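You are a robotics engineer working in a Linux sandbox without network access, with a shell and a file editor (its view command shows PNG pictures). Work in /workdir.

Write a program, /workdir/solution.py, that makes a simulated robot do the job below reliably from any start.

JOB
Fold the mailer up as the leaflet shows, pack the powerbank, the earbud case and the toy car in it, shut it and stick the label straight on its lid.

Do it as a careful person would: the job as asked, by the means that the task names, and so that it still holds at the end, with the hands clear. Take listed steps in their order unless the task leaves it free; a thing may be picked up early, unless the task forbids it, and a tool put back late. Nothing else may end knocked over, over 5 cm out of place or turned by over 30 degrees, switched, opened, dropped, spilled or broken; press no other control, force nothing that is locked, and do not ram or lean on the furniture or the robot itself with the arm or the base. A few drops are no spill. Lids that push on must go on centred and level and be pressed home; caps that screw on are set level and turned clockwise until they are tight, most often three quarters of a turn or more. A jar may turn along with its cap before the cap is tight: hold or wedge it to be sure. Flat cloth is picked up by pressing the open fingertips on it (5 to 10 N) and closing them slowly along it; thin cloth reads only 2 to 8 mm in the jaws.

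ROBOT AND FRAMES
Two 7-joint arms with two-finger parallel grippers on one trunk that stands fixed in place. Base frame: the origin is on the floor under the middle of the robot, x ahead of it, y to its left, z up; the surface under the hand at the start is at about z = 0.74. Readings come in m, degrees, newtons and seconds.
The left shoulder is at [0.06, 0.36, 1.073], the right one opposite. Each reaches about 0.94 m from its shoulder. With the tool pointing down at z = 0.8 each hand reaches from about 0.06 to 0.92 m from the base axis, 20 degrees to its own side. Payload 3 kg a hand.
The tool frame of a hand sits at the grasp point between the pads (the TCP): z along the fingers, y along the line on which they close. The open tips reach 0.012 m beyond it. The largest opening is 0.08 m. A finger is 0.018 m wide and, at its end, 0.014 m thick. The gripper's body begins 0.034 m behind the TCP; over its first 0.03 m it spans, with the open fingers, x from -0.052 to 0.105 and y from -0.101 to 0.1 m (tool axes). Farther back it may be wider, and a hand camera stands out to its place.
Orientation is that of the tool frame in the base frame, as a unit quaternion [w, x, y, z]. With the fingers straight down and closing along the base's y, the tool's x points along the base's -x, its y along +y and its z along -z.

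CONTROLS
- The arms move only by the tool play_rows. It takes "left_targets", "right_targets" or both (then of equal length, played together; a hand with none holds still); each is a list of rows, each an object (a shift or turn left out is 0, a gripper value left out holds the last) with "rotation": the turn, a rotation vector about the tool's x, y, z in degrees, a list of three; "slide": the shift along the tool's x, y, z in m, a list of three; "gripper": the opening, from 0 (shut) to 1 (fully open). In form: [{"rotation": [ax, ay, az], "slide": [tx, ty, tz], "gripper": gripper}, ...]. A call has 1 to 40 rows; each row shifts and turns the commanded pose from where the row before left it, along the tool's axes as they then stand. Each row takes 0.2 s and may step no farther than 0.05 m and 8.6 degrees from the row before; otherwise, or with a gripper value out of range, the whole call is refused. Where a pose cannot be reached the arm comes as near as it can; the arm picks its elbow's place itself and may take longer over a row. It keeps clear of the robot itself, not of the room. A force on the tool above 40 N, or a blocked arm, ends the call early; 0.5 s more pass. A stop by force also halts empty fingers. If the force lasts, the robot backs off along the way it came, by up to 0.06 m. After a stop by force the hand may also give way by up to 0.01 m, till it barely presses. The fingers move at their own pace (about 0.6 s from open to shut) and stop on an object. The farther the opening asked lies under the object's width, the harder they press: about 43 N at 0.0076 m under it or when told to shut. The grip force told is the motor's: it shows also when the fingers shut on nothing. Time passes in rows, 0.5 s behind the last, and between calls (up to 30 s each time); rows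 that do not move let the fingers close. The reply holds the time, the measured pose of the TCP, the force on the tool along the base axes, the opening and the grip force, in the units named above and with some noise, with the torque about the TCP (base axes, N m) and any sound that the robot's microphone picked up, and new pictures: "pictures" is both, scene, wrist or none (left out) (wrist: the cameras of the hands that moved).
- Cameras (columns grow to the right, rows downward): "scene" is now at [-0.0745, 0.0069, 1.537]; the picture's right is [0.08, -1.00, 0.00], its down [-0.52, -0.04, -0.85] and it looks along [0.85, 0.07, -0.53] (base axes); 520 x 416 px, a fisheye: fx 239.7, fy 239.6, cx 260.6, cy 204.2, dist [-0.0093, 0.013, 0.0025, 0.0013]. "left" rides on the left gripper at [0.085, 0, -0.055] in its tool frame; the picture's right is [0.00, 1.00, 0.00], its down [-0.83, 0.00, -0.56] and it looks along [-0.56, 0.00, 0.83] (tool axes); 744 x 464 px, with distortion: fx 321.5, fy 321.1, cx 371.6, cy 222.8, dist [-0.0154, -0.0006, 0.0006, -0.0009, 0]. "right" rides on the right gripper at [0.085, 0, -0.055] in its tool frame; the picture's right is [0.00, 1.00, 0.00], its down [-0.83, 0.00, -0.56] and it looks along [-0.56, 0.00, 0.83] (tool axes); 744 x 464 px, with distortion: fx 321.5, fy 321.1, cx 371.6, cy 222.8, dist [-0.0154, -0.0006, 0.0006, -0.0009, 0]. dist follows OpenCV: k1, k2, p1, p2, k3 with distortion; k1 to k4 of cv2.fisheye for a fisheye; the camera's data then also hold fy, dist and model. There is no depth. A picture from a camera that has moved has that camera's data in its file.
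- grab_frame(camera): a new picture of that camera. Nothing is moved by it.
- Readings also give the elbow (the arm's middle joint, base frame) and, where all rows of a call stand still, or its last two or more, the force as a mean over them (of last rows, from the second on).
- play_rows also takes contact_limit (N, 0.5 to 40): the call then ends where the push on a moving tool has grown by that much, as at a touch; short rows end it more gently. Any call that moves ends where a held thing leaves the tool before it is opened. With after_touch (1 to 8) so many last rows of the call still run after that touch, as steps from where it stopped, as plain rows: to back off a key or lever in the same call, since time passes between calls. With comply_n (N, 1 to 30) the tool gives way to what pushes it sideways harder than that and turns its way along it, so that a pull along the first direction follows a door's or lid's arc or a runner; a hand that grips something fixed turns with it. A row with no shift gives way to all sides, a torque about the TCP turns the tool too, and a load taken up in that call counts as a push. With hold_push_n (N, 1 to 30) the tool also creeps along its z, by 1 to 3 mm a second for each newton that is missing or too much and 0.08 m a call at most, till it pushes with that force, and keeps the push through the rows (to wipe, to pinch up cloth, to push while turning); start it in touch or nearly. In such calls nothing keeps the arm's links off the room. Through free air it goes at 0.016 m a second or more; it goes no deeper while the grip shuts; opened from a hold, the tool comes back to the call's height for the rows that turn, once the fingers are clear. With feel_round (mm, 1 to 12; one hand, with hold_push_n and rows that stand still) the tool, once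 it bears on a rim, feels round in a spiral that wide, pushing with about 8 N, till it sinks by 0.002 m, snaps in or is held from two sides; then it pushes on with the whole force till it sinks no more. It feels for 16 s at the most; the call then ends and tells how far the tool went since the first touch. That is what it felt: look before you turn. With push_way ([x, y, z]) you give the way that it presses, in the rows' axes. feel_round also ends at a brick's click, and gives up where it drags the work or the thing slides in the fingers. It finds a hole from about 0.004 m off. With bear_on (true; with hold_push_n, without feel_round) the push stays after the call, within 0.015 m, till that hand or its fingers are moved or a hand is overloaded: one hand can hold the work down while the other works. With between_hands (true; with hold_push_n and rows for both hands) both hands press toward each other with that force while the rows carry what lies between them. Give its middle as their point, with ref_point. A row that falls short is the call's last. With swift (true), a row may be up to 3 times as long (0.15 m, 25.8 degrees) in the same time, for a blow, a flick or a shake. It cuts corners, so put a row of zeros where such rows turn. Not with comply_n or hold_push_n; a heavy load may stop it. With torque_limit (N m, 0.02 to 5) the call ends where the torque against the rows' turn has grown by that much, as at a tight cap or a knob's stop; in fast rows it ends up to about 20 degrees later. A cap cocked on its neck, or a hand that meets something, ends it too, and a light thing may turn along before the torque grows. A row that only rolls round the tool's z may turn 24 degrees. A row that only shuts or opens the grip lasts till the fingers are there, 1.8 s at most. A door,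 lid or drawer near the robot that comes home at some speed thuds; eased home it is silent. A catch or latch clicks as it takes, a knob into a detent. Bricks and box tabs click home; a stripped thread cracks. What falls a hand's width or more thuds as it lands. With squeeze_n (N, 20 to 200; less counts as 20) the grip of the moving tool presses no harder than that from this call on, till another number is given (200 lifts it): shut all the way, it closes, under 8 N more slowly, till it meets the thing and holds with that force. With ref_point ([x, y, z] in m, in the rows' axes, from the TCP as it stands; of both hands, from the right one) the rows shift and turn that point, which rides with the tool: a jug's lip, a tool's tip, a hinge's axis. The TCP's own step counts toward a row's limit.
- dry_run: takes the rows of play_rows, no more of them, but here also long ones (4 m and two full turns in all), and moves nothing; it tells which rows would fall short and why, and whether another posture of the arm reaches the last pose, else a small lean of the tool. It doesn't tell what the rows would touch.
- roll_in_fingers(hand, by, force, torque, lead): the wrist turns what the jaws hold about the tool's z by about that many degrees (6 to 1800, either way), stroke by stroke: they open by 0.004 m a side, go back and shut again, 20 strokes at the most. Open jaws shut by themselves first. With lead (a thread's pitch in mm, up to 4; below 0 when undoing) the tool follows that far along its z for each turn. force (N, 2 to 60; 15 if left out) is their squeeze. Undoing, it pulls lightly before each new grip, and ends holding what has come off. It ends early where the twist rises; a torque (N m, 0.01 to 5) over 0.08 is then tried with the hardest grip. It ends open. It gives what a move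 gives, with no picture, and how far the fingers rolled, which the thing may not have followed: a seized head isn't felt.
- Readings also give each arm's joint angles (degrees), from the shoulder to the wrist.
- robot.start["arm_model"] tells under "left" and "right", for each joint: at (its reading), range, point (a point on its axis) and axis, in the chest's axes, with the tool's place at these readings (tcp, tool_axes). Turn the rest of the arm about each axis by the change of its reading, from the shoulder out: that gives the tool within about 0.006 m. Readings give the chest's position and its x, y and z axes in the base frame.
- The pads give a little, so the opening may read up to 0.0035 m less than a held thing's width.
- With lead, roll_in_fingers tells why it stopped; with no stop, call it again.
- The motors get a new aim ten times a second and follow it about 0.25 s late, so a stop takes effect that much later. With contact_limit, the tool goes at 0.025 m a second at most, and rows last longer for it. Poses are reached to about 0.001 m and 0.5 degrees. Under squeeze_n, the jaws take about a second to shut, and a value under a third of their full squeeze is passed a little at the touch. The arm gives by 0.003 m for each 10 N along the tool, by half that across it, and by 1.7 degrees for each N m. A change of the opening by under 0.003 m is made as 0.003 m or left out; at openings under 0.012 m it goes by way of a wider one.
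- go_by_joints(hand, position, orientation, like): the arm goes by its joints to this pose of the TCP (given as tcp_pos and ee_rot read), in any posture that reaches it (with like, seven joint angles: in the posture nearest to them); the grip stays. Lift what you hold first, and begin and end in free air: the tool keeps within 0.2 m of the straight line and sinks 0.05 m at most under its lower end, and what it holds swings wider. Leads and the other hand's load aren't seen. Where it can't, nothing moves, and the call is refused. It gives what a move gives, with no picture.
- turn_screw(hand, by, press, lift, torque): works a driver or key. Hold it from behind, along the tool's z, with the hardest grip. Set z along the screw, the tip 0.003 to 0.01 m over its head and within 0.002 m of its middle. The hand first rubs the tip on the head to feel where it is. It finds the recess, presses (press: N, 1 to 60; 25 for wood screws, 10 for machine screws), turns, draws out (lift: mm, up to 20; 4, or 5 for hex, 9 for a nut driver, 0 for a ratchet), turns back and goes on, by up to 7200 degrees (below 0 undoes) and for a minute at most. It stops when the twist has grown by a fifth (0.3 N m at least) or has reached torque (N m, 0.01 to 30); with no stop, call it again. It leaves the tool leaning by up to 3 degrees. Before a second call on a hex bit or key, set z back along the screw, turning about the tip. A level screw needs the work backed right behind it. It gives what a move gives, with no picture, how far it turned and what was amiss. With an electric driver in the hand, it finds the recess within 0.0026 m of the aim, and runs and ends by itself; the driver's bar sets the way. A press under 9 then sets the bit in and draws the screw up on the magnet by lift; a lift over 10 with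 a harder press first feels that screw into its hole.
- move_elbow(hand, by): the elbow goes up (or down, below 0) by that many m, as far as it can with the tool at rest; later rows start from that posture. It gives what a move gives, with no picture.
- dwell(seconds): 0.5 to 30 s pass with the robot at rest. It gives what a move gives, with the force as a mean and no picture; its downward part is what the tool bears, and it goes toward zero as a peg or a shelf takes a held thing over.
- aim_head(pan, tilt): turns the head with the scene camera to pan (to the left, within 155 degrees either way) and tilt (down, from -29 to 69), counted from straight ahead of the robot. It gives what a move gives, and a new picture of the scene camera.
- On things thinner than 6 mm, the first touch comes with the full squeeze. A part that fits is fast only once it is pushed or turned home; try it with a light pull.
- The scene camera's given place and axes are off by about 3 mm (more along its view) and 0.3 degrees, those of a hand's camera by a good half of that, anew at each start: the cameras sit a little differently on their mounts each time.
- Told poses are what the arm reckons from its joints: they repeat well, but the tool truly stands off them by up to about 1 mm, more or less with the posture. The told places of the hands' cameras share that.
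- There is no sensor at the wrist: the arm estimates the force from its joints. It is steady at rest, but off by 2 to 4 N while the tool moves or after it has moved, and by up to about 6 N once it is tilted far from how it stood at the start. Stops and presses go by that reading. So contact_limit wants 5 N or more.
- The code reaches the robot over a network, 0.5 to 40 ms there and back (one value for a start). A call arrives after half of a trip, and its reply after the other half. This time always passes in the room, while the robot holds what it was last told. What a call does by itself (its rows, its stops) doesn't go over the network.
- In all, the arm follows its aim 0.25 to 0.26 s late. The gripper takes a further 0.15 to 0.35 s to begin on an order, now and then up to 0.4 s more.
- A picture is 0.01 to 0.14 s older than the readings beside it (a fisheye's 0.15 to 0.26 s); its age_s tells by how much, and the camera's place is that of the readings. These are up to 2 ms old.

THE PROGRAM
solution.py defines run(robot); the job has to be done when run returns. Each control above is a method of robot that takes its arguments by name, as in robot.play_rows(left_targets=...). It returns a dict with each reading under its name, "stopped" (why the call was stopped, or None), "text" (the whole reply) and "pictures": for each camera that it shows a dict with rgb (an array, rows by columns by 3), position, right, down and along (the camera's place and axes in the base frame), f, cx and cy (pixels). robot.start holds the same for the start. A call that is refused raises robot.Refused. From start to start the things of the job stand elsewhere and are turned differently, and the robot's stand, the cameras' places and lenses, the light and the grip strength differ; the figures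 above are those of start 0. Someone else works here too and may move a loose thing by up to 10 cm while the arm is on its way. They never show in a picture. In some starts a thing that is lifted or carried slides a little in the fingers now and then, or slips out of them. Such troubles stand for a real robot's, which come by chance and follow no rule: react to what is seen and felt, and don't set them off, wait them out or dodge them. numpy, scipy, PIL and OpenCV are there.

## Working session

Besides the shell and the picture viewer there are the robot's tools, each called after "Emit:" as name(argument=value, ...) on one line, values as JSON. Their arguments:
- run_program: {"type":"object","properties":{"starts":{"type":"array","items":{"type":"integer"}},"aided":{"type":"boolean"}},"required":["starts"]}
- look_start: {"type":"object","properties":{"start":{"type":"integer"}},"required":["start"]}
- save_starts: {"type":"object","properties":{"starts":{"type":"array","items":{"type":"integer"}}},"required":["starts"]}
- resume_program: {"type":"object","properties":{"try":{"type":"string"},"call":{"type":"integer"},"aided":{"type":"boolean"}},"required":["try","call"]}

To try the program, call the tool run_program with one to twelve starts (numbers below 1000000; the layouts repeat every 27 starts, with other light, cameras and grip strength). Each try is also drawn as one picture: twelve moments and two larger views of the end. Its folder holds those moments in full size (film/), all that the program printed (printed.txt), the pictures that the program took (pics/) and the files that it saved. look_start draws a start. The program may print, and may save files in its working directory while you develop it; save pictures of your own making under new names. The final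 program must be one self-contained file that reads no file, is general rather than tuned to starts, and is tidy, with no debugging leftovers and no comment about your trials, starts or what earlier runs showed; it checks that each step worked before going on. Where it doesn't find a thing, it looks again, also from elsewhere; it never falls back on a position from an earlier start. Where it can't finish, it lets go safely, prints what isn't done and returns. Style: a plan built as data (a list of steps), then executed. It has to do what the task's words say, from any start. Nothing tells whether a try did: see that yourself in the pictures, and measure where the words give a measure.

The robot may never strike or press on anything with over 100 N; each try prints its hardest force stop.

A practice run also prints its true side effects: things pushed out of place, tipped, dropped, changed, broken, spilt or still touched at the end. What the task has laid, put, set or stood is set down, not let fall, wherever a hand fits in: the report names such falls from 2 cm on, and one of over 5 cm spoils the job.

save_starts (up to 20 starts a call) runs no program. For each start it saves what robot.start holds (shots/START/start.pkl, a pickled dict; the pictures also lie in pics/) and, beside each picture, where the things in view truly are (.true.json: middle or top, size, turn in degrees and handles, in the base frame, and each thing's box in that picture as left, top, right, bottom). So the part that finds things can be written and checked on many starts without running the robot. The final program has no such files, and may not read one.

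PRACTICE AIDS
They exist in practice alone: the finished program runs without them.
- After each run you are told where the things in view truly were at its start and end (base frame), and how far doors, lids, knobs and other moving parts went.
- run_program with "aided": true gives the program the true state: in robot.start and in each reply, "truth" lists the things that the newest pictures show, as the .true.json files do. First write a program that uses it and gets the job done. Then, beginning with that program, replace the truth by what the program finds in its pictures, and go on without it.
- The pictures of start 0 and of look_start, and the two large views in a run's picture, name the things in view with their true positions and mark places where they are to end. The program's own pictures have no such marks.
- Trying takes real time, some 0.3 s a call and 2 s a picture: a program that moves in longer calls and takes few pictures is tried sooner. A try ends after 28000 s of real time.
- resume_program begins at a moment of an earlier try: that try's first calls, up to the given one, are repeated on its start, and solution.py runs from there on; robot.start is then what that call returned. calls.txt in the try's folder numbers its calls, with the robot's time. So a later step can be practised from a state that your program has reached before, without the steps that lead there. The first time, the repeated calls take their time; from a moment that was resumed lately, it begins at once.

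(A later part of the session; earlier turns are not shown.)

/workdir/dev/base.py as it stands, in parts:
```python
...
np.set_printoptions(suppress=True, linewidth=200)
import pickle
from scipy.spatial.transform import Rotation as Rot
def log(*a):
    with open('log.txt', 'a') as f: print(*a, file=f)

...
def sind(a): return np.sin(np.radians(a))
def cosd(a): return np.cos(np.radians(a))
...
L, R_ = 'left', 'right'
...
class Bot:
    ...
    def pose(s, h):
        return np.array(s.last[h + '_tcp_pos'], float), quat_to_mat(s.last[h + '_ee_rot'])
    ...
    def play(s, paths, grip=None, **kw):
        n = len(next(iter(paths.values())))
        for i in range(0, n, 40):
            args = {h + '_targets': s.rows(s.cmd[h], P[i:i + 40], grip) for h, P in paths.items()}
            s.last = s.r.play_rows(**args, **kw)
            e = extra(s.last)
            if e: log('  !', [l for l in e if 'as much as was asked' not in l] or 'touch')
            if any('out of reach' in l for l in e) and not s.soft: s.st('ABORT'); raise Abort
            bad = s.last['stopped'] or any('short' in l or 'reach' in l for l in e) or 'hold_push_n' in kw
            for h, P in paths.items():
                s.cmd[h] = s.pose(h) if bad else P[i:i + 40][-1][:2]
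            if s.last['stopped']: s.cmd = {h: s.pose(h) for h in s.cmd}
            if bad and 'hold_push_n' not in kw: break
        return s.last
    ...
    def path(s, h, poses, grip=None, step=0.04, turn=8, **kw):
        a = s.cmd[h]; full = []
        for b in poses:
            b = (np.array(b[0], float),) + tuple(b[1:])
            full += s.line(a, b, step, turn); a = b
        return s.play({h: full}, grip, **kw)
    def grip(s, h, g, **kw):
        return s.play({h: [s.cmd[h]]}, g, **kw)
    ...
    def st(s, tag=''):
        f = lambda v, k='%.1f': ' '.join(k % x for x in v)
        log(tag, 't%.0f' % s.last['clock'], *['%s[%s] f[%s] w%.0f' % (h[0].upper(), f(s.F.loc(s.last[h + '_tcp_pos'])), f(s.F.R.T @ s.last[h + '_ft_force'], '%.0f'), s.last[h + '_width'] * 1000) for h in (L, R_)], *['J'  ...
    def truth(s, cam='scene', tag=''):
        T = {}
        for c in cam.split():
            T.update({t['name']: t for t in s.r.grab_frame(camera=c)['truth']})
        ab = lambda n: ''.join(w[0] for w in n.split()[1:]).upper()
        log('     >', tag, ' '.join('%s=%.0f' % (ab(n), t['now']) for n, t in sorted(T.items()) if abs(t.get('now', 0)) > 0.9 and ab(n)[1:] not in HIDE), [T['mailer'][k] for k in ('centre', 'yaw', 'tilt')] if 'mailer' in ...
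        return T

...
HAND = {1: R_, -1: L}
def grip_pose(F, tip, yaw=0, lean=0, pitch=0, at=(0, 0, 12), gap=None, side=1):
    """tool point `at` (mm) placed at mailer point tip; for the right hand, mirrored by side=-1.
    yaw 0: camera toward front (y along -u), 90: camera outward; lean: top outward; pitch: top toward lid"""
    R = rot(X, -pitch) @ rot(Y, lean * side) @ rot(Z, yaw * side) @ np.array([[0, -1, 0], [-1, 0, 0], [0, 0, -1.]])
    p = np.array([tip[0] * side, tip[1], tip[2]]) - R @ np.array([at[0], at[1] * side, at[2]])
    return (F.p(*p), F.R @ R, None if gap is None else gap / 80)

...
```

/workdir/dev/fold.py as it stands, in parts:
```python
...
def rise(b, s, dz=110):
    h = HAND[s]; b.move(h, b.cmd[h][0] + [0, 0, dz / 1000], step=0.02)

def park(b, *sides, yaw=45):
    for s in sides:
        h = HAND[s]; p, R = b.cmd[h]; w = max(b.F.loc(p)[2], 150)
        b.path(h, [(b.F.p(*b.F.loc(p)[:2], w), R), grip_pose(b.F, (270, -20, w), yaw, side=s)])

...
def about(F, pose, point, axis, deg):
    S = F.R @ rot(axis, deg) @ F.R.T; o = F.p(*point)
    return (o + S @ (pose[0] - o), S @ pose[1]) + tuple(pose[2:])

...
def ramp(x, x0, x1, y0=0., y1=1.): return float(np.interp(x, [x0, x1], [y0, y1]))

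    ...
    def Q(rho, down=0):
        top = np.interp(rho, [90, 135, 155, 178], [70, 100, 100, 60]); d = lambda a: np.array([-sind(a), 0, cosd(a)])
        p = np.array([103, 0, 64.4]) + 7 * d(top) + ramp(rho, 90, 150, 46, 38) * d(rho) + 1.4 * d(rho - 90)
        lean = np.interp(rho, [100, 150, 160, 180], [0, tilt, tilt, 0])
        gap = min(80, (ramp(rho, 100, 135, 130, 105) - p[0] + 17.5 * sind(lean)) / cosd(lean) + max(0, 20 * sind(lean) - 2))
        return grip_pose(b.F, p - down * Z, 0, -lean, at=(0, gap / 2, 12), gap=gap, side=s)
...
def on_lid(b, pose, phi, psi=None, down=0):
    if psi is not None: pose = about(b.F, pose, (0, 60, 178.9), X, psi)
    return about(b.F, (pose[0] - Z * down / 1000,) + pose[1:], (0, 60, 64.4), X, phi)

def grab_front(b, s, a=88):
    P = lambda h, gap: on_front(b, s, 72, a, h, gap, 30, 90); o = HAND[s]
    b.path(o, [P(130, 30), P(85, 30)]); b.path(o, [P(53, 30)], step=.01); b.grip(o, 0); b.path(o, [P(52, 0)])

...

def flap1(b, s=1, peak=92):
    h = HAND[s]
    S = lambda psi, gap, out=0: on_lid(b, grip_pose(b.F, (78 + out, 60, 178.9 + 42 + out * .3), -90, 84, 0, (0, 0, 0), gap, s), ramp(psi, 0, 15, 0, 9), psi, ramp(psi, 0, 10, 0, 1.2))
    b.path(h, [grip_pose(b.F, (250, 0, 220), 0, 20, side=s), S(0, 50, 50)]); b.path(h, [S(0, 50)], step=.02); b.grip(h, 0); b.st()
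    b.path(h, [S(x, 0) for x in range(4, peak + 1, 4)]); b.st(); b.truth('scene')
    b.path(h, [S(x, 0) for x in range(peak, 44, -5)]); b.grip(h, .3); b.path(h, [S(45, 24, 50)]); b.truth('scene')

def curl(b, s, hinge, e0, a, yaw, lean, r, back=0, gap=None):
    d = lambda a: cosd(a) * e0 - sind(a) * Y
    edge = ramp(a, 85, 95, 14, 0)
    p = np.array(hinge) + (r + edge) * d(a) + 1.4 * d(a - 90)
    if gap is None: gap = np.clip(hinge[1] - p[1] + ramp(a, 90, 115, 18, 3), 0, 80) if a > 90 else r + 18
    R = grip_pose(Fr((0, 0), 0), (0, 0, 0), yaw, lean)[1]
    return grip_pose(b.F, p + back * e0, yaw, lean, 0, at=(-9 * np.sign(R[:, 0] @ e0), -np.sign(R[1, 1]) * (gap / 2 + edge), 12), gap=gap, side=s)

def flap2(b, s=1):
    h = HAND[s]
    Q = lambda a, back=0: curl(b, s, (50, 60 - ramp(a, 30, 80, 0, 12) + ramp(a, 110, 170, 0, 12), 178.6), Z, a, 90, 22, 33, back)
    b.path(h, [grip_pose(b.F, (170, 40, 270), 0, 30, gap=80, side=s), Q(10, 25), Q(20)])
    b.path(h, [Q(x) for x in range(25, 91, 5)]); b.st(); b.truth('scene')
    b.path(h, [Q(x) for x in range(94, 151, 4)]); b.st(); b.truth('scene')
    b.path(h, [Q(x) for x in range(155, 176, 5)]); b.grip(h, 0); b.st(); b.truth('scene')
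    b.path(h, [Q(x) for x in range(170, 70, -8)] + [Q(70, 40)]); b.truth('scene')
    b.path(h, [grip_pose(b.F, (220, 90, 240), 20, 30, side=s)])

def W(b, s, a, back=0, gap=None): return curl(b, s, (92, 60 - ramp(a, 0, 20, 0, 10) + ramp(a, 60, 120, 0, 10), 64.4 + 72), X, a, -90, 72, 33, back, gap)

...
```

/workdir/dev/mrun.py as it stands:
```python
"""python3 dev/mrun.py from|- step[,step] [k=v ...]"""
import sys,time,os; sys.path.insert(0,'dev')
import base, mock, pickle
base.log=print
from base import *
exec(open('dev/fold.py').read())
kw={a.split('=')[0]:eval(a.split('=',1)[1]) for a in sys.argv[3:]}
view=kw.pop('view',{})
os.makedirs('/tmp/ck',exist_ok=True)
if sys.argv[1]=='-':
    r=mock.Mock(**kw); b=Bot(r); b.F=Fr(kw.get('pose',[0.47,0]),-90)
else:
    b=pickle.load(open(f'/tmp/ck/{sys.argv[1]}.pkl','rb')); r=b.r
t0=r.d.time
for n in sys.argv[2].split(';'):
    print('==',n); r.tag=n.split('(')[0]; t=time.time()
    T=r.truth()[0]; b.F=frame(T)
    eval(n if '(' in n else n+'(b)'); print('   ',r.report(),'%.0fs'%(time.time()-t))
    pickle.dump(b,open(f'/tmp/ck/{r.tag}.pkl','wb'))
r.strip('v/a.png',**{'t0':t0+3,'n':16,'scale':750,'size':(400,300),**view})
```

Emit:
resume_program(try="040_start25", call=423, aided=true)

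```text
start 25: the program ran to its end; ended at 626 s after 46 calls; force stops 0; side effects: none; picture: runs/042_start25/film.png
truly, at the start (base frame, m): mailer middle [0.426, 0.036, 0.741], turned -91.0 degrees; powerbank middle [0.518, 0.45, 0.75], turned 143.0 degrees; mailer inside top [0.43, 0.036, 0.743], turned -91.0 degrees; earbud case middle [0.543, 0.284, 0.751], turned 46.0 degrees; toy car middle [0.377, 0.463, 0.752], turned 3.0 degrees; label middle [0.57, -0.261, 0.815], turned -58.0 degrees; mailer lid middle [0.605, 0.033, 0.741], turned to -0.0 degrees (shut 90.0, open 0.0); mailer back wall middle [0.516, 0.035, 0.741], turned to -0.0 degrees (shut 90.0, open 0.0); mailer right lid wing middle [0.604, -0.082, 0.741], turned to 0.0 degrees (shut 90.0, open 0.0); mailer right back ear middle [0.513, -0.092, 0.741], turned to 0.0 degrees (shut 90.0, open 0.0); mailer tuck flap middle [0.691, 0.032, 0.741], turned to -0.0 degrees (shut 90.0, open 0.0); mailer left lid wing middle [0.608, 0.148, 0.741], turned to 0.0 degrees (shut 90.0, open 0.0); mailer left back ear middle [0.517, 0.161, 0.741], turned to 0.0 degrees (shut 90.0, open 0.0); mailer right outer wall middle [0.424, -0.099, 0.741], turned to -0.0 degrees (shut 90.0, open 0.0); mailer right wall top middle [0.423, -0.134, 0.741], turned to 0.0 degrees (shut 90.0, open 0.0); label feeder middle [0.604, -0.24, 0.777], turned -58.0 degrees
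truly, at the end (base frame, m): mailer middle [0.46, 0.025, 0.741], turned -93.0 degrees; powerbank middle [0.459, 0.021, 0.753], turned 177.0 degrees; mailer inside top [0.464, 0.025, 0.743], turned -93.0 degrees; earbud case middle [0.461, 0.068, 0.754], turned -2.0 degrees; toy car middle [0.458, -0.021, 0.755], turned -3.0 degrees; label middle [0.57, -0.261, 0.815], turned -58.0 degrees; mailer left wall top middle [0.465, 0.125, 0.805], turned to 80.6 degrees (shut 90.0, open 0.0); mailer left lid wing middle [0.46, 0.113, 0.798], turned to 101.2 degrees (shut 90.0, open 0.0); mailer left outer wall middle [0.465, 0.129, 0.773], turned to 89.6 degrees (shut 90.0, open 0.0); mailer right wall top middle [0.455, -0.075, 0.805], turned to 80.2 degrees (shut 90.0, open 0.0); mailer right lid wing middle [0.451, -0.061, 0.798], turned to 103.2 degrees (shut 90.0, open 0.0); mailer right outer wall middle [0.455, -0.078, 0.773], turned to 89.6 degrees (shut 90.0, open 0.0); mailer right front ear middle [0.422, -0.073, 0.772], turned to 89.5 degrees (shut 90.0, open 0.0); mailer right inner wall middle [0.455, -0.071, 0.775], turned to 99.0 degrees (shut 90.0, open 0.0); label feeder middle [0.604, -0.24, 0.777], turned -58.0 degrees; mailer lid middle [0.463, 0.025, 0.82], turned to 73.2 degrees (shut 90.0, open 0.0)
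truly, parts that move: mailer lid turns from 90 (shut) to 0 (open) degrees: -0 at the start, -0.2 to 91.5 on the way, 73.2 at the end; mailer back wall turns from 90 (shut) to 0 (open) degrees: -0 at the start, -0 to 91.2 on the way, 91.2 at the end; mailer right lid wing turns from 90 (shut) to 0 (open) degrees: 0 at the start, 0 to 172 on the way, 103.2 at the end; mailer right back ear turns from 90 (shut) to 0 (open) degrees: 0 at the start, 0 to 89.5 on the way, 89.5 at the end; mailer tuck flap turns from 90 (shut) to 0 (open) degrees: -0 at the start, -0 to 115.2 on the way, 101.8 at the end; mailer left lid wing turns from 90 (shut) to 0 (open) degrees: 0 at the start, 0 to 172 on the way, 101.2 at the end; mailer left back ear turns from 90 (shut) to 0 (open) degrees: 0 at the start, 0 to 90 on the way, 89.5 at the end; mailer right outer wall turns from 90 (shut) to 0 (open) degrees: -0 at the start, -0 to 89.6 on the way, 89.6 at the end
```

```bash
cd /workdir && ./last 170 | sed -E 's/L\[[^R]*R\[/R[/; s/Jl[^J]*//'; tail -1 runs/042*/log.txt | tr '{' '\n' | grep -v pivot | cut -c1-250
```

```text
/workdir/runs/042_start25
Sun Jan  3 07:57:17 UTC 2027
== shut 586.4
     >  LLW=101 RLW=103 TF=96 [[0.46, 0.025, 0.741], -93.0, 0]
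 t592 R[0.9 -45.6 132.3] f[-0 0 1] w80 Jr[38 15 9 133 -4 33 -36]
     >  FW=89 LLW=101 L=48 RLW=103 TF=96 [[0.46, 0.025, 0.741], -93.0, 0]
  ! ['stopped in row 15 (right hand): the held thing left the tool; the commanded pose is now the measured one']
 t596 R[0.4 -28.1 125.9] f[-0 -1 1] w36 Jr[53 16 -8 136 -44 20 -1]
     >  FW=90 LLW=101 L=48 RLW=103 TF=115 [[0.459, 0.024, 0.741], -93.0, 0]
 t599 R[-0.4 -37.0 107.9] f[1 0 2] w36 Jr[64 18 -17 135 -73 20 30]
     >  FW=90 LLW=101 L=60 RLW=103 TF=115 [[0.461, 0.025, 0.741], -93.0, 0]
 t601 R[-0.1 -42.9 93.5] f[1 -1 3] w36 Jr[66 20 -18 134 -78 21 36]
     >  FW=90 LLW=101 L=70 RLW=103 TF=110 [[0.461, 0.025, 0.741], -93.0, 0]
 t604 R[0.3 -50.3 92.7] f[0 -0 1] w52 Jr[32 20 15 133 -11 28 -32]
     >  FW=90 LLW=101 L=79 RLW=103 TF=99 [[0.46, 0.025, 0.741], -93.0, 0]
 t605 R[0.2 -50.2 92.7] f[0 -0 1] w52 Jr[32 20 15 133 -11 28 -32]
     >  FW=90 LLW=101 L=79 RLW=103 TF=99 [[0.46, 0.025, 0.741], -93.0, 0]
 t607 R[-0.0 -51.2 86.7] f[-1 -2 1] w52 Jr[32 21 14 133 -11 27 -31]
     >  FW=90 LLW=101 L=83 RLW=103 TF=96 [[0.46, 0.025, 0.741], -93.0, 0]
 t608 R[-0.0 -51.4 83.8] f[-0 -2 2] w52 Jr[32 22 14 133 -12 26 -31]
     >  FW=90 LLW=101 L=85 RLW=103 TF=95 [[0.46, 0.025, 0.741], -93.0, 0]
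 t609 R[-0.1 -52.0 81.7] f[0 1 2] w52 Jr[33 22 14 133 -12 26 -31]
     >  FW=90 LLW=101 L=86 RLW=103 TF=95 [[0.46, 0.025, 0.741], -93.0, 0]
 t610 R[-0.1 -51.9 80.3] f[0 -1 2] w52 Jr[33 22 14 133 -12 26 -31]
     >  FW=89 LLW=101 L=87 RLW=103 TF=95 [[0.46, 0.025, 0.741], -93.0, 0]
 t611 R[-0.3 -51.8 78.5] f[0 -1 2] w52 Jr[33 22 14 133 -12 26 -30]
     >  FW=89 LLW=101 L=88 RLW=103 TF=95 [[0.46, 0.025, 0.741], -93.0, 0]
 t612 R[0.1 -52.1 77.0] f[-0 -0 1] w52 Jr[33 23 14 133 -12 26 -30]
     >  FW=89 LLW=101 L=90 RLW=103 TF=95 [[0.46, 0.025, 0.741], -93.0, 0]
 t613 R[-0.1 -51.9 75.3] f[-0 -1 2] w52 Jr[33 23 14 133 -12 25 -30]
     >  FW=89 LLW=101 L=91 RLW=103 TF=95 [[0.46, 0.025, 0.741], -93.0, 0]
 t614 R[0.0 -51.8 74.8] f[1 -2 4] w52 Jr[33 23 14 133 -13 25 -30]
     >  FW=89 LLW=101 L=91 RLW=103 TF=95 [[0.46, 0.025, 0.741], -93.0, 0]
 t615 R[0.0 -51.7 74.6] f[2 -3 7] w52 Jr[33 23 14 133 -13 25 -30]
     >  FW=89 LLW=101 L=91 RLW=103 TF=95 [[0.46, 0.025, 0.741], -93.0, 0]
 t616 R[-0.0 -51.5 74.5] f[3 -4 10] w52 Jr[33 23 13 133 -13 25 -30]
     >  FW=89 LLW=101 L=91 RLW=103 TF=95 [[0.46, 0.025, 0.741], -93.0, 0]
 t617 R[-0.0 -51.3 74.4] f[4 -4 12] w51 Jr[33 23 13 133 -13 25 -30]
     >  FW=89 LLW=101 L=92 RLW=103 TF=95 [[0.46, 0.025, 0.741], -93.0, 0]
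 t618 R[-0.3 -51.3 74.0] f[5 -5 15] w51 Jr[34 23 13 133 -13 25 -29]
     >  FW=89 LLW=101 L=92 RLW=103 TF=95 [[0.46, 0.025, 0.741], -93.0, 0]
     >  FW=89 LLW=101 L=73 RLW=103 TF=102 [[0.46, 0.025, 0.741], -93.0, 0]
     >  LLW=101 RLW=103 [[0.46, 0.025, 0.741], -93.0, 0]
dict_values([{'name': 'mailer', 'centre': [0.46, 0.025, 0.741], 'size': [0.206, 0.118, 0.003], 'yaw': -93.0, 'tilt': 0, 'foot_top_z': [0.74, 0.743]}, {'name': 'powerbank'
dict_values([
'name': 'mailer', 'centre': [0.46, 0.025, 0.741], 'size': [0.206, 0.118, 0.003], 'yaw': -93.0, 'tilt': 0, 'foot_top_z': [0.74, 0.743]}, 
'name': 'powerbank', 'centre': [0.459, 0.021, 0.753], 'size': [0.078, 0.036, 0.021], 'yaw': 177.0, 'tilt': 0, 'foot_top_z': [0.743, 0.764]}, 
'name': 'mailer inside', 'top': [0.464, 0.025, 0.743], 'size': [0.162, 0.091], 'yaw': -93.0}, 
'name': 'earbud case', 'centre': [0.461, 0.068, 0.754], 'size': [0.058, 0.044, 0.023], 'yaw': -2.0, 'tilt': 0, 'foot_top_z': [0.743, 0.766]}, 
'name': 'toy car', 'centre': [0.458, -0.021, 0.755], 'size': [0.07, 0.03, 0.024], 'yaw': -3.0, 'tilt': 0, 'foot_top_z': [0.743, 0.766]}, 
'name': 'label', 'centre': [0.57, -0.261, 0.815], 'size': [0.062, 0.086, 0.0], 'yaw': -58.0, 'tilt': 0, 'foot_top_z': [0.814, 0.816]}, 
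```

```bash
cd /workdir
python3 - <<'E'
s=open('dev/fold.py').read()
s=s[:s.index('def flap2')]
s+='''def W(b, s, a, back=0, give=0): return curl(b, s, (92, 59.5 - give, 64.4 + 78), X, a, -90, 75, 36, back)

def wing(b, s, peak=104):
    h = HAND[s]; Q = lambda a, back=0: W(b, s, a, back, ramp(a, 0, 20, 0, 10) - ramp(a, 50, 95, 0, 10))
    b.path(h, [grip_pose(b.F, (240, 90, 200), -45, 30, side=s), Q(-20, 50), Q(-20)])
    b.path(h, [Q(x) for x in np.linspace(-10, peak, 24)]); b.st(); b.truth('scene')
    b.path(h, [W(b, s, x) for x in range(peak - 8, 25, -8)] + [W(b, s, 25, 50)]); b.truth('scene')

def both(b, f, xs, **kw): return b.play({HAND[s]: [f(s, x) for x in xs] for s in (1, -1)}, **kw)

def lower(b, peak=50, om=116):
    b.path(R_, [grip_pose(b.F, (240, 90, 200), -45, 30), W(b, 1, 25, 50)])
    both(b, lambda s, x: W(b, s, 25, x), (30, 10, 0))
    both(b, lambda s, x: W(b, s, x), range(31, om + 1, 5)); b.st(); b.truth('scene')
    both(b, lambda s, x: on_lid(b, W(b, s, om), x), np.linspace(2, peak, 22)); b.st(); b.truth('scene')
    both(b, lambda s, x: on_lid(b, W(b, s, x), peak), range(om - 3, 79, -3)); b.st()
    both(b, lambda s, x: on_lid(b, W(b, s, 80, x), peak), range(20, 101, 20)); b.truth('scene left')
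    park(b, 1, -1)

def shut(b, s=1, psi=109):
    h = HAND[s]; d = lambda a: np.array([0, -sind(a), cosd(a)]); o = np.array([0, 59, 64.4])
    A = lambda phi: o + 80 * d(phi) + 1.4 * d(phi - 90)
    T = lambda phi, pitch=0, gap=80, up=0: grip_pose(b.F, A(phi) + up * Z, 90, 0, pitch, (0, -gap / 2, 12), gap, s)
    def V(phi, psi, up=0):
        e = o + 114.5 * d(phi) + 33 * d(phi + psi) + 1.4 * d(phi + psi - 90) - A(phi)
        return T(phi, np.degrees(np.arctan2(e[2], -e[1])), np.linalg.norm(e), up)
    b.path(h, [V(35, 50, 70), V(35, 50, 10)]); b.path(h, [V(x, 50) for x in range(35, 51, 3)], step=.005); b.st(); b.truth('scene')
    b.path(h, [V(50, x) for x in np.linspace(52, psi, 22)]); b.st(); b.truth('scene')
    for i in range(2):
        r = b.path(h, [V(x, ramp(x, 64, 70, psi, psi - 3)) for x in range(51 + 10 * i, 61 + 10 * i)]); b.st(); b.truth('scene')
    b.path(h, [V(70 + 6 * t, psi - 3 - 40 * t) for t in np.linspace(0.1, 1, 10)]); b.st(); b.truth('scene')
    for x in (80, 88, 91, 92, 93):
        r = b.path(h, [T(x, 0, 60)], step=.0015); b.st(); b.truth('scene')
    b.path(h, [T(x, 0, 60) for x in range(90, 70, -2)]); rise(b, s); b.truth('scene')
    park(b, 1, -1); b.truth('scene left right'); log(b.truth('scene').values())
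'''
open('dev/fold.py','w').write(s)
s=open('dev/base.py').read()
s=s.replace("""            if any('out of reach' in l""","""            if 'left the tool' in (s.last['stopped'] or ''):
                k = i + int(re.search(r'row (\\d+)', s.last['stopped']).group(1)) - 1
                s.cmd = {h: s.pose(h) for h in s.cmd}
                return s.play({h: P[k:] for h, P in paths.items()}, grip, **kw)
            if any('out of reach' in l""").replace("import pickle","import pickle, re")
open('dev/base.py','w').write(s)
E
python3 dev/mrun.py flap1 "wing(b,1);drop_front(b,-1);park(b,1);grab_front(b,1);wing(b,-1);drop_front(b,1);lower;shut" "view=dict(el=20,az=50,scale=700,at=(0,20,120),n=20,t0=68)" 2>&1 | cut -c1-330
```

```text
== wing(b,1)
 t38 L[-72.8 -60.8 53.6] f[-3 0 0] w3 R[99.7 46.7 137.0] f[4 0 0] w45
     >  BW=91 FW=88 L=2 RLW=97 TF=42 [[0.4595, 0.021, 0.7422], -88.9, 0]
     >  BW=91 FW=88 RLW=47 TF=42 [[0.4581, 0.0198, 0.7414], -89.8, 0]
    L.tip|front wall:11.0@28.2-40.2 R.tip|right lid wing:3.9@32.9-38.8 peak {'l': 4, 'r': 4}
    {'lim': (25, 'rJ4=149@28.2'), 'arm': (0.175, 'wrist-cam@37.4'), 'err': (0, 'r@40.2')} gap 1000  2s
== drop_front(b,-1)
     peak {'l': 1, 'r': 0}
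    {'lim': (11, 'lJ4=163@43.2'), 'arm': (0.28, 'wrist-cam@40.4'), 'err': (0, 'r@44.4')} gap 1000  0s
== park(b,1)
     peak {'l': 0, 'r': 0}
    {'lim': (15, 'lJ4=159@44.6'), 'arm': (0.348, 'wrist-wrist@48.2'), 'err': (0, 'r@48.6')} gap 1000  0s
== grab_front(b,1)
  ! ['stopped in row 9 (right hand): force over 40 N']
  ! ['stopped in row 3 (right hand): force over 40 N']
  ! ['stopped in row 1 (right hand): force over 40 N']
    R.body|right lid wing:31.6@50.4-53.6 R.body|tuck flap:3.6@50.5-50.6 peak {'l': 0, 'r': 45}
    {'lim': (15, 'lJ4=159@49.0'), 'arm': (0.197, 'wrist-wrist@51.0'), 'err': (0, 'r@53.4')} gap 1000  1s
== wing(b,-1)
 t64 L[-103.0 46.6 136.7] f[-14 -1 -2] w45 R[85.6 -72.7 98.8] f[13 0 3] w0
     >  BW=91 FW=88 LLW=8 L=19 RLW=55 TF=38 [[0.4557, 0.0163, 0.7416], -78.0, 0]
     >  BW=92 FW=88 LLW=1 L=18 RLW=53 TF=38 [[0.4555, 0.0226, 0.7414], -77.9, 0]
    R.body|right lid wing:7.6@53.7-66.5 L.tip|left lid wing:3.9@59.7-64.2 R.body|tuck flap:11.1@62.6-66.5 L.body|left lid wing:13.7@62.6-64.3 peak {'l': 15, 'r': 14}
    {'lim': (17, 'lJ4=157@53.8'), 'arm': (0.204, 'body-block@63.8'), 'err': (0, 'r@66.2')} gap 1000  4s
== drop_front(b,1)
  ! ['stopped in row 3 (right hand): force over 40 N']
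    R.body|tuck flap:3.2@66.6-67.7 R.body|right lid wing:39.1@66.6-67.9 peak {'l': 0, 'r': 42}
    {'lim': (20, 'rJ4=154@69.4'), 'arm': (0.303, 'body-block@66.6'), 'err': (0, 'r@70.6')} gap 1000  1s
== lower
Traceback (most recent call last):
  File "/workdir/dev/mrun.py", line 18, in <module>
    eval(n if '(' in n else n+'(b)'); print('   ',r.report(),'%.0fs'%(time.time()-t))
    ~~~~^^^^^^^^^^^^^^^^^^^^^^^^^^^^
  File "<string>", line 1, in <module>
  File "<string>", line 253, in lower
  File "<string>", line 249, in both
  File "/workdir/dev/base.py", line 65, in play
    s.last = s.r.play_rows(**args, **kw)
             ~~~~~~~~~~~~~^^^^^^^^^^^^^^
  File "/workdir/dev/mock.py", line 148, in play_rows
    for r in t: assert np.linalg.norm(r.get('slide', 0)) <= .05 and np.linalg.norm(r.get('rotation', 0)) <= 8.6 and 0 <= r.get('gripper', 0) <= 1, r
                       ^^^^^^^^^^^^^^^^^^^^^^^^^^^^^^^^^^^^^^^^^^^^^^^^^^^^^^^^^^^^^^^^^^^^^^^^^^^^^^^^^^^^^^^^^^^^^^^^^^^^^^^^^^^^^^^^^^^^^^^^^^
AssertionError: {'slide': [-0.0016672062506313233, 0.05808299680396256, -0.006222098433985404], 'rotation': [20.091257186811767, 6.327224863246685e-13, -5.383436138131746], 'gripper': 0.675}
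```

```bash
cd /workdir && python3 - <<'E'
s=open('dev/fold.py').read()
i=s.index('def grab_front'); j=s.index('def flap1')
s=s[:i]+'''def grab_side(b, s):
    P = lambda w, gap: grip_pose(b.F, (100, -42, w), gap=gap, side=s); o = HAND[s]
    b.path(o, [grip_pose(b.F, (230, -60, 150), gap=34, side=s), P(110, 34), P(75, 34)]); b.path(o, [P(44, 34)], step=.01); b.grip(o, 0)

def drop_side(b, s):
    P = lambda w, gap: grip_pose(b.F, (100, -42, w), gap=gap, side=s); o = HAND[s]
    b.grip(o, 34 / 80); b.path(o, [P(100, 34), grip_pose(b.F, (230, -60, 150), gap=34, side=s)])

'''+s[j:]
s=s.replace("b.path(R_, [grip_pose(b.F, (240, 90, 200), -45, 30), W(b, 1, 25, 50)])","for s in (1, -1): b.path(HAND[s], [W(b, s, 25, 70), W(b, s, 25, 50)])")
open('dev/fold.py','w').write(s)
E
python3 dev/mrun.py boxed "grab_side(b,-1);flap1;wing(b,1);drop_side(b,-1);grab_side(b,1);wing(b,-1);drop_side(b,1);lower;shut" "view=dict(el=20,az=50,scale=700,at=(0,20,120),n=20,t0=74)" 2>&1 | cut -c1-330
```

```text
== grab_side(b,-1)
    L.tip|left outer wall:22.4@11.2-11.8 L.tip|left inner wall:20.9@11.2-11.8 peak {'l': 2, 'r': 0}
    {'lim': (11, 'lJ4=163@8.0'), 'arm': (0.189, 'body-body@9.2'), 'err': (0, 'r@9.6')} gap 1000  1s
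== flap1
 t19 L[-100.8 -42.0 55.8] f[-1 -0 -1] w9 R[78.0 60.0 220.9] f[0 0 1] w2
 t24 L[-101.1 -42.6 55.6] f[-3 -4 -1] w9 R[78.4 1.7 169.8] f[2 3 6] w2
     >  BW=89 FW=88 L=8 TF=94 [[0.4563, 0.0179, 0.7415], -90.8, 0]
     >  BW=90 FW=88 TF=45 [[0.4583, 0.0183, 0.7415], -90.0, 0]
    L.tip|left outer wall:26.0@11.9-27.9 L.tip|left inner wall:44.2@11.9-27.9 R.tip|tuck flap:13.8@18.0-27.0 L.link7|tuck flap:7.7@21.1-25.1 peak {'l': 6, 'r': 12}
    {'lim': (17, 'rJ4=157@12.0'), 'arm': (0.104, 'body-body@21.2'), 'err': (0, 'r@27.6')} gap 100 L.body-R.body@19.2 9s
== wing(b,1)
 t37 L[-101.5 -42.3 55.8] f[-3 -0 -1] w9 R[99.7 46.6 137.1] f[3 0 1] w45
     >  BW=91 FW=88 L=1 RLW=99 TF=44 [[0.4593, 0.0201, 0.7417], -89.5, 0]
     >  BW=91 FW=88 L=1 RLW=48 TF=44 [[0.4583, 0.0184, 0.7414], -90.0, 0]
    L.tip|left outer wall:24.6@28.0-40.0 L.tip|left inner wall:39.7@28.0-40.0 R.tip|right lid wing:3.9@32.7-38.5 L.link7|tuck flap:0.5@33.8-34.8 peak {'l': 5, 'r': 6}
    {'lim': (24, 'lJ4=150@28.0'), 'arm': (0.127, 'body-body@36.8'), 'err': (0, 'r@40.0')} gap 1000  5s
== drop_side(b,-1)
     peak {'l': 1, 'r': 0}
    {'lim': (10, 'lJ4=164@42.2'), 'arm': (0.229, 'body-body@41.0'), 'err': (0, 'r@42.2')} gap 1000  0s
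== grab_side(b,1)
    R.tip|right outer wall:22.6@48.4-49.0 R.tip|right inner wall:20.9@48.4-49.0 peak {'l': 0, 'r': 3}
    {'lim': (10, 'lJ4=164@42.6'), 'arm': (0.124, 'body-body@46.2'), 'err': (0, 'r@49.0')} gap 1000  1s
== wing(b,-1)
 t58 L[-99.7 46.7 137.0] f[-4 -1 1] w45 R[101.4 -42.2 55.6] f[2 1 -0] w9
     >  BW=91 FW=88 LLW=99 L=1 RLW=46 TF=42 [[0.4592, 0.0173, 0.7416], -90.5, 0]
     >  BW=91 FW=88 LLW=48 L=1 RLW=46 TF=42 [[0.4583, 0.019, 0.7416], -90.0, 0]
    R.tip|right outer wall:24.2@49.1-60.9 R.tip|right inner wall:36.4@49.1-60.9 L.tip|left lid wing:4.1@53.6-59.3 R.link7|tuck flap:0.4@54.6-55.5 peak {'l': 5, 'r': 6}
    {'lim': (14, 'lJ4=160@49.2'), 'arm': (0.127, 'body-body@58.0'), 'err': (0, 'r@60.8')} gap 1000  5s
== drop_side(b,1)
     peak {'l': 0, 'r': 1}
    {'lim': (13, 'rJ4=161@63.0'), 'arm': (0.23, 'body-body@61.8'), 'err': (0, 'r@63.4')} gap 1000  0s
== lower
 t73 L[-92.6 44.5 136.9] f[-4 -0 -0] w36 R[92.6 44.5 136.9] f[4 -0 -0] w36
     >  BW=90 FW=88 LLW=116 RLW=116 TF=42 [[0.4564, 0.0191, 0.7414], -90.0, 0]
 t78 L[-92.3 -5.7 99.6] f[-3 -1 2] w36 R[92.3 -5.7 99.6] f[3 -1 2] w36
     >  BW=92 FW=88 LLW=114 L=45 RLW=113 TF=42 [[0.4565, 0.0191, 0.7414], -90.0, 0]
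 t81 L[-116.2 -0.9 104.5] f[-1 0 0] w54 R[116.1 -0.9 104.4] f[0 0 -0] w54
     >  BW=91 FW=88 LLW=57 L=18 RLW=58 TF=42 [[0.4561, 0.0198, 0.7414], -89.9, 0]
    R.tip|right lid wing:6.1@69.9-80.8 L.tip|left lid wing:3.9@70.0-80.8 L.tip|lid:3.6@74.7-78.5 R.tip|lid:2.4@74.8-78.5 L.tip|left wall top:6.2@78.8-80.1 R.tip|right wall top:8.1@79.2-80.2 peak {'l': 13, 'r': 11}
    {'lim': (15, 'lJ4=159@90.0'), 'arm': (0.217, 'cam-cam@72.8'), 'err': (0, 'r@90.0')} gap 1000  4s
== shut
  ! ['stopped in row 12 (right hand): force over 40 N']
 t95 L[-269.2 -17.3 162.0] f[0 0 0] w54 R[0.1 -20.0 152.0] f[-0 2 4] w63
     >  BW=92 FW=88 LLW=43 L=31 RLW=44 TF=76 [[0.4466, 0.0196, 0.7417], -89.9, 0]
  ! ['stopped in row 2 (right hand): force over 40 N']
 t96 L[-269.2 -17.3 162.0] f[0 0 0] w54 R[0.1 -24.9 148.0] f[0 3 5] w62
     >  BW=92 FW=88 LLW=38 L=33 RLW=39 TF=80 [[0.4456, 0.0196, 0.7419], -89.8, 0]
 t99 L[-269.2 -17.3 162.0] f[0 0 0] w54 R[0.0 -35.5 110.5] f[0 -4 11] w42
     >  BW=92 FW=88 LLW=16 L=49 RLW=16 TF=130 [[0.4376, 0.0196, 0.7414], -89.9, 0]
 t102 L[-269.2 -17.3 162.0] f[0 0 0] w54 R[0.0 -42.6 93.5] f[0 -5 9] w44
     >  BW=92 FW=88 LLW=6 L=62 RLW=6 TF=129 [[0.4377, 0.0196, 0.7414], -89.9, 0]
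 t104 L[-269.2 -17.3 162.0] f[0 0 0] w54 R[0.1 -49.6 88.7] f[0 5 9] w58
     >  BW=91 FW=81 LLW=1 L=68 RLW=1 TF=106 [[0.4371, 0.0195, 0.7414], -89.9, 0]
 t105 L[-269.2 -17.3 162.0] f[0 0 0] w54 R[0.0 -49.7 93.2] f[0 3 10] w60
     >  BW=92 FW=82 LLW=-3 L=73 RLW=-3 TF=96 [[0.4361, 0.0195, 0.7414], -89.9, 0]
 t107 L[-269.2 -17.3 162.0] f[0 0 0] w54 R[0.0 -51.7 81.9] f[0 0 9] w60
     >  BW=92 FW=82 LLW=-14 L=84 RLW=-14 TF=93 [[0.4361, 0.0195, 0.7414], -89.9, 0]
 t108 L[-269.2 -17.3 162.0] f[0 0 0] w54 R[0.0 -51.9 77.6] f[0 -0 8] w60
     >  BW=92 FW=82 LLW=-18 L=88 RLW=-18 TF=90 [[0.4361, 0.0195, 0.7414], -89.9, 0]
 t109 L[-269.2 -17.3 162.0] f[0 0 0] w54 R[0.0 -51.9 77.5] f[0 -0 9] w60
     >  BW=92 FW=82 LLW=-19 L=88 RLW=-18 TF=90 [[0.4361, 0.0195, 0.7414], -89.9, 0]
 t110 L[-269.2 -17.3 162.0] f[0 0 0] w54 R[-0.0 -51.9 77.3] f[0 -0 9] w60
     >  BW=92 FW=82 LLW=-19 L=88 RLW=-18 TF=90 [[0.4361, 0.0195, 0.7414], -89.9, 0]
     >  BW=90 FW=82 LLW=31 L=37 RLW=32 TF=66 [[0.4352, 0.0196, 0.7414], -89.9, 0]
     >  BW=90 FW=82 LLW=33 L=36 RLW=34 TF=66 [[0.4352, 0.0196, 0.7414], -89.9, 0]
     >  BW=90 FW=82 LLW=33 L=36 RLW=34 TF=66 [[0.4352, 0.0196, 0.7414], -89.9, 0]
dict_values([{'name': 'mailer', 'centre': [0.4352, 0.0196, 0.7414], 'yaw': -89.9, 'tilt': 0}, {'name': 'mailer front wall', 'now': 82.2}, {'name': 'mailer right front ear', 'now': 89.5}, {'name': 'mailer left front ear', 'now': 89.5}, {'name': 'mailer back wall', 'now': 89.9}, {'name': 'mailer right back ear', 'now': 89.7}, {'na
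    R.tip|lid:16.1@92.0-112.4 R.tip|tuck flap:4.5@92.0-112.7 R.tip|front wall:5.1@102.5-104.1 peak {'l': 0, 'r': 42}
    {'lim': (15, 'lJ4=159@100.2'), 'arm': (0.122, 'wrist-wrist@95.0'), 'err': (0, 'r@99.8')} gap 100 L.body-R.body@104.6 9s
```

```bash
cd /workdir && python3 - <<'E'
s=open('dev/fold.py').read()
i=s.index('def lower'); j=s.index('def shut')
s=s[:i]+'''def lower(b, peak=54, om=99):
    def V(s, a, phi=0, tau=22, back=0):
        d = lambda a: cosd(a) * X - sind(a) * Y
        p = np.array([92, 59.5, 64.4 + 78]) + 33 * d(a) + 1.4 * d(a - 90); gap = 38
        return on_lid(b, about(b.F, grip_pose(b.F, p, -90, 75, 0, (9, gap / 2, 12 + back), gap, s), p * [s, 1, 1], Z, tau * s), phi)
    for s in (1, -1): b.path(HAND[s], [grip_pose(b.F, (240, 60, 190), -45, 30, side=s), V(s, 5, back=50)])
    both(b, lambda s, x: V(s, 5, back=x), (30, 10, 0))
    both(b, V, np.linspace(10, om, 20)); b.st(); b.truth('scene')
    both(b, lambda s, x: V(s, om, x), np.linspace(2, peak, 22)); b.st(); b.truth('scene')
    both(b, lambda s, t: V(s, om - 20 * t, peak, 22 + 15 * t), np.linspace(.1, 1, 8)); b.st(); b.truth('scene')
    both(b, lambda s, x: V(s, om - 20, peak, 37, x), (3, 6, 10, 20, 40, 60, 80)); b.truth('scene left')
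    park(b, 1, -1)

'''+s[j:]
s=s.replace("P = lambda w, gap: grip_pose(b.F, (100, -42, w), gap=gap, side=s)","P = lambda w, gap: grip_pose(b.F, (100, -35 - (w - 44) * .2, w), 0, 0, -20, gap=gap, side=s)")
open('dev/fold.py','w').write(s)
E
python3 dev/mrun.py boxed "grab_side(b,-1);flap1;wing(b,1);drop_side(b,-1);grab_side(b,1);wing(b,-1);drop_side(b,1);lower;shut" "view=dict(el=20,az=50,scale=700,at=(0,20,120),n=20,t0=74)" 2>&1 | grep -v '^ t' | cut -c1-250
```

```text
== grab_side(b,-1)
    L.tip|left outer wall:29.0@11.2-11.8 L.tip|left inner wall:38.0@11.2-11.8 peak {'l': 4, 'r': 0}
    {'lim': (0, 'lJ7=119@11.6'), 'arm': (0.188, 'body-body@9.2'), 'err': (0, 'r@9.6')} gap 1000  1s
== flap1
     >  BW=89 FW=88 L=11 TF=91 [[0.4588, 0.0184, 0.7414], -89.8, 0]
     >  BW=91 FW=88 TF=44 [[0.4585, 0.0184, 0.7414], -90.0, 0]
    L.tip|left outer wall:31.5@11.9-27.9 L.tip|left inner wall:41.2@11.9-27.9 R.tip|tuck flap:7.4@18.1-27.0 peak {'l': 6, 'r': 8}
    {'lim': (0, 'lJ7=119@12.0'), 'arm': (0.106, 'body-body@21.2'), 'err': (1, 'l@26.0')} gap 100 L.body-R.body@19.6 10s
== wing(b,1)
     >  BW=91 FW=88 L=1 RLW=99 TF=42 [[0.4594, 0.02, 0.7419], -89.5, 0]
     >  BW=91 FW=88 RLW=48 TF=42 [[0.4585, 0.0185, 0.7414], -90.0, 0]
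    L.tip|left outer wall:29.1@28.0-40.0 L.tip|left inner wall:41.0@28.0-40.0 R.tip|right lid wing:4.0@32.9-38.5 peak {'l': 6, 'r': 5}
    {'lim': (0, 'lJ7=119@28.0'), 'arm': (0.13, 'body-body@37.2'), 'err': (1, 'l@34.0')} gap 1000  6s
== drop_side(b,-1)
     peak {'l': 2, 'r': 0}
    {'lim': (0, 'lJ7=119@40.2'), 'arm': (0.234, 'body-body@41.0'), 'err': (0, 'r@42.2')} gap 1000  0s
== grab_side(b,1)
    R.tip|right outer wall:28.3@48.4-49.0 R.tip|right inner wall:36.2@48.4-49.0 peak {'l': 0, 'r': 2}
    {'lim': (2, 'rJ7=117@48.6'), 'arm': (0.124, 'body-body@46.2'), 'err': (0, 'r@49.0')} gap 1000  1s
== wing(b,-1)
     >  BW=91 FW=88 LLW=98 L=2 RLW=46 TF=41 [[0.4596, 0.0171, 0.7418], -90.5, 0]
     >  BW=91 FW=88 LLW=48 L=1 RLW=46 TF=41 [[0.4587, 0.0189, 0.7415], -90.0, 0]
    R.tip|right outer wall:30.0@49.1-60.9 R.tip|right inner wall:37.5@49.1-60.9 L.tip|left lid wing:4.0@53.7-59.4 peak {'l': 4, 'r': 6}
    {'lim': (2, 'rJ7=117@49.2'), 'arm': (0.13, 'body-body@58.0'), 'err': (0, 'r@60.8')} gap 1000  5s
== drop_side(b,1)
     peak {'l': 0, 'r': 2}
    {'lim': (3, 'rJ7=116@61.0'), 'arm': (0.235, 'body-body@61.0'), 'err': (0, 'r@63.4')} gap 1000  0s
== lower
     >  BW=91 FW=88 LLW=116 RLW=117 TF=40 [[0.4587, 0.019, 0.7414], -90.0, 0]
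     >  BW=92 FW=88 LLW=110 L=51 RLW=110 TF=40 [[0.4588, 0.019, 0.7414], -90.0, 0]
     >  BW=92 FW=88 LLW=93 L=50 RLW=93 TF=40 [[0.4588, 0.019, 0.7414], -90.0, 0]
     >  BW=92 FW=88 LLW=87 L=36 RLW=87 TF=40 [[0.4586, 0.019, 0.7414], -90.0, 0]
    R.tip|right lid wing:7.8@73.7-83.5 L.tip|left lid wing:7.7@73.8-83.5 R.tip|right outer wall:6.1@80.2-81.2 L.tip|left outer wall:6.1@80.3-81.2 peak {'l': 14, 'r': 14}
    {'lim': (14, 'rJ4=160@63.6'), 'arm': (0.192, 'body-body@82.8'), 'err': (0, 'r@90.8')} gap 1000  3s
== shut
     >  BW=92 FW=88 LLW=87 L=47 RLW=87 TF=53 [[0.4586, 0.019, 0.7414], -90.0, 0]
     >  BW=92 FW=88 LLW=88 L=53 RLW=88 TF=86 [[0.4719, 0.0191, 0.7414], -90.0, 0]
     >  BW=92 FW=88 LLW=88 L=64 RLW=88 TF=72 [[0.4785, 0.019, 0.7414], -90.0, 0]
     >  BW=92 FW=88 LLW=88 L=73 RLW=88 TF=68 [[0.4787, 0.019, 0.7414], -90.0, 0]
     >  BW=92 FW=88 LLW=88 L=76 RLW=88 TF=44 [[0.4783, 0.0189, 0.7414], -90.0, 0]
     >  BW=92 FW=88 LLW=88 L=80 RLW=89 TF=44 [[0.4779, 0.0189, 0.7414], -90.1, 0]
     >  BW=92 FW=88 LLW=89 L=86 RLW=89 TF=40 [[0.4779, 0.0189, 0.7414], -90.1, 0]
     >  BW=92 FW=88 LLW=89 L=86 RLW=89 TF=30 [[0.4779, 0.0189, 0.7414], -90.1, 0]
     >  BW=92 FW=88 LLW=89 L=87 RLW=89 TF=27 [[0.4779, 0.0189, 0.7414], -90.1, 0]
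     >  BW=92 FW=88 LLW=89 L=87 RLW=89 TF=24 [[0.4779, 0.0189, 0.7414], -90.1, 0]
     >  BW=92 FW=89 LLW=88 L=71 RLW=88 TF=36 [[0.4779, 0.0189, 0.7414], -90.1, 0]
     >  BW=92 FW=89 LLW=88 L=69 RLW=88 TF=36 [[0.4779, 0.0189, 0.7414], -90.1, 0]
     >  BW=92 FW=89 LLW=88 L=69 RLW=88 TF=36 [[0.4779, 0.0189, 0.7414], -90.1, 0]
dict_values([{'name': 'mailer', 'centre': [0.4779, 0.0189, 0.7414], 'yaw': -90.1, 'tilt': 0}, {'name': 'mailer front wall', 'now': 89.0}, {'name': 'mailer right front ear', 'now': 89.7}, {'name': 'mailer left front ear', 'now': 89.7}, {'name': 'maile
    R.tip|tuck flap:3.3@92.8-107.9 R.tip|lid:9.9@93.8-116.9 peak {'l': 0, 'r': 20}
    {'lim': (15, 'lJ4=159@100.2'), 'arm': (0.122, 'wrist-wrist@95.8'), 'err': (0, 'r@99.8')} gap 100 L.body-R.body@100.2 7s
```

```bash
cd /workdir && python3 - <<'E'
s=open('dev/fold.py').read()
s=s.replace("-90, 75, 0, (9, gap / 2, 12 + back), gap, s)","-90, 75, 0, (9, -gap / 2, 12 + back), gap, s)")
s=s.replace("o = np.array([0, 59, 64.4])\n    A = lambda phi: o + 80","o = np.array([-30, 59, 64.4])\n    K = lambda v, back=0: about(b.F, grip_pose(b.F, (64, v, 56), -90, 72, 0, (9, -14, 12 + back), 0, -s), (-64 * s, v, 0), Z, -20 * s)\n    b.path(HAND[-s], [grip_pose(b.F, (240, 60, 150), -45, 30, gap=0, side=-s), K(80, 60), K(70)]); b.path(HAND[-s], [K(61.5)], step=.003)\n    A = lambda phi: o + 80")
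s=s.replace("    b.path(h, [V(70 + 6 * t, psi - 3 - 40 * t) for t in np.linspace(0.1, 1, 10)]); b.st(); b.truth('scene')\n","    b.path(h, [V(70 + 6 * t, psi - 3 - 40 * t) for t in np.linspace(0.1, 1, 10)]); b.st(); b.truth('scene')\n    b.path(HAND[-s], [K(70), K(80, 80)])\n")
s=s.replace("0, 0, -20, gap=gap, side=s)","0, 0, -12, gap=gap, side=s)").replace("(100, -35 - (w - 44) * .2, w)","(100, -38 - (w - 44) * .15, w)")
open('dev/fold.py','w').write(s)
E
python3 dev/mrun.py drop_side "lower;shut" "view=dict(el=25,az=-50,scale=700,at=(0,20,120),n=20,t0=74)" 2>&1 | grep -v '^ t' | cut -c1-250
```

```text
== lower
     >  BW=91 FW=88 LLW=97 RLW=97 TF=40 [[0.4587, 0.019, 0.7414], -90.0, 0]
     >  BW=92 FW=88 LLW=97 L=52 RLW=97 TF=40 [[0.4587, 0.019, 0.7414], -90.0, 0]
     >  BW=92 FW=88 LLW=88 L=54 RLW=88 TF=40 [[0.4587, 0.019, 0.7414], -90.0, 0]
     >  BW=92 FW=88 LLW=87 L=47 RLW=87 TF=40 [[0.4586, 0.019, 0.7414], -90.0, 0]
    R.tip|right lid wing:4.1@73.3-82.0 L.tip|left lid wing:4.1@73.4-82.0 L.tip|left wall top:7.1@80.6-81.8 R.tip|right wall top:4.3@80.7-81.9 L.tip|lid:2.7@82.0-83.4 R.tip|lid:2.5@82.1-83.3 peak {'l': 9, 'r': 7}
    {'lim': (14, 'rJ4=160@63.6'), 'arm': (0.144, 'body-body@82.8'), 'err': (0, 'r@90.8')} gap 1000  3s
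== shut
     >  BW=92 FW=88 LLW=87 L=48 RLW=87 TF=53 [[0.4584, 0.0189, 0.7414], -90.0, 0]
     >  BW=92 FW=88 LLW=87 L=49 RLW=87 TF=103 [[0.4619, 0.0188, 0.7414], -90.0, 0]
     >  BW=92 FW=88 LLW=88 L=58 RLW=88 TF=103 [[0.4619, 0.0188, 0.7414], -90.0, 0]
     >  BW=92 FW=86 LLW=88 L=68 RLW=88 TF=101 [[0.4619, 0.0188, 0.7414], -90.0, 0]
     >  BW=92 FW=81 LLW=88 L=73 RLW=88 TF=96 [[0.4616, 0.0188, 0.7414], -89.9, 0]
     >  BW=92 FW=81 LLW=88 L=77 RLW=88 TF=95 [[0.4615, 0.0188, 0.7414], -89.9, 0]
     >  BW=92 FW=81 LLW=88 L=85 RLW=89 TF=92 [[0.4615, 0.0188, 0.7414], -89.9, 0]
     >  BW=92 FW=81 LLW=88 L=88 RLW=89 TF=90 [[0.4615, 0.0188, 0.7414], -89.9, 0]
     >  BW=92 FW=81 LLW=88 L=89 RLW=89 TF=90 [[0.4615, 0.0188, 0.7414], -89.9, 0]
     >  BW=92 FW=81 LLW=88 L=90 RLW=89 TF=89 [[0.4615, 0.0188, 0.7414], -89.9, 0]
     >  BW=92 FW=81 LLW=88 L=89 RLW=89 TF=89 [[0.4615, 0.0188, 0.7414], -89.9, 0]
     >  BW=91 FW=82 LLW=88 L=89 RLW=89 TF=90 [[0.4615, 0.0188, 0.7414], -89.9, 0]
     >  BW=91 FW=82 LLW=88 L=89 RLW=89 TF=90 [[0.4615, 0.0188, 0.7414], -89.9, 0]
dict_values([{'name': 'mailer', 'centre': [0.4615, 0.0188, 0.7414], 'yaw': -89.9, 'tilt': 0}, {'name': 'mailer front wall', 'now': 81.6}, {'name': 'mailer right front ear', 'now': 89.5}, {'name': 'mailer left front ear', 'now': 89.5}, {'name': 'maile
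    R.tip|tuck flap:5.8@100.4-112.2 L.tip|back wall:3.2@104.7-114.7 R.tip|lid:5.2@105.2-121.8 peak {'l': 4, 'r': 10}
    {'lim': (15, 'lJ4=159@132.2'), 'arm': (0.018, 'cam-body@99.8'), 'err': (0, 'r@99.8')} gap 0 L.body-R.body@104.2 6s
```

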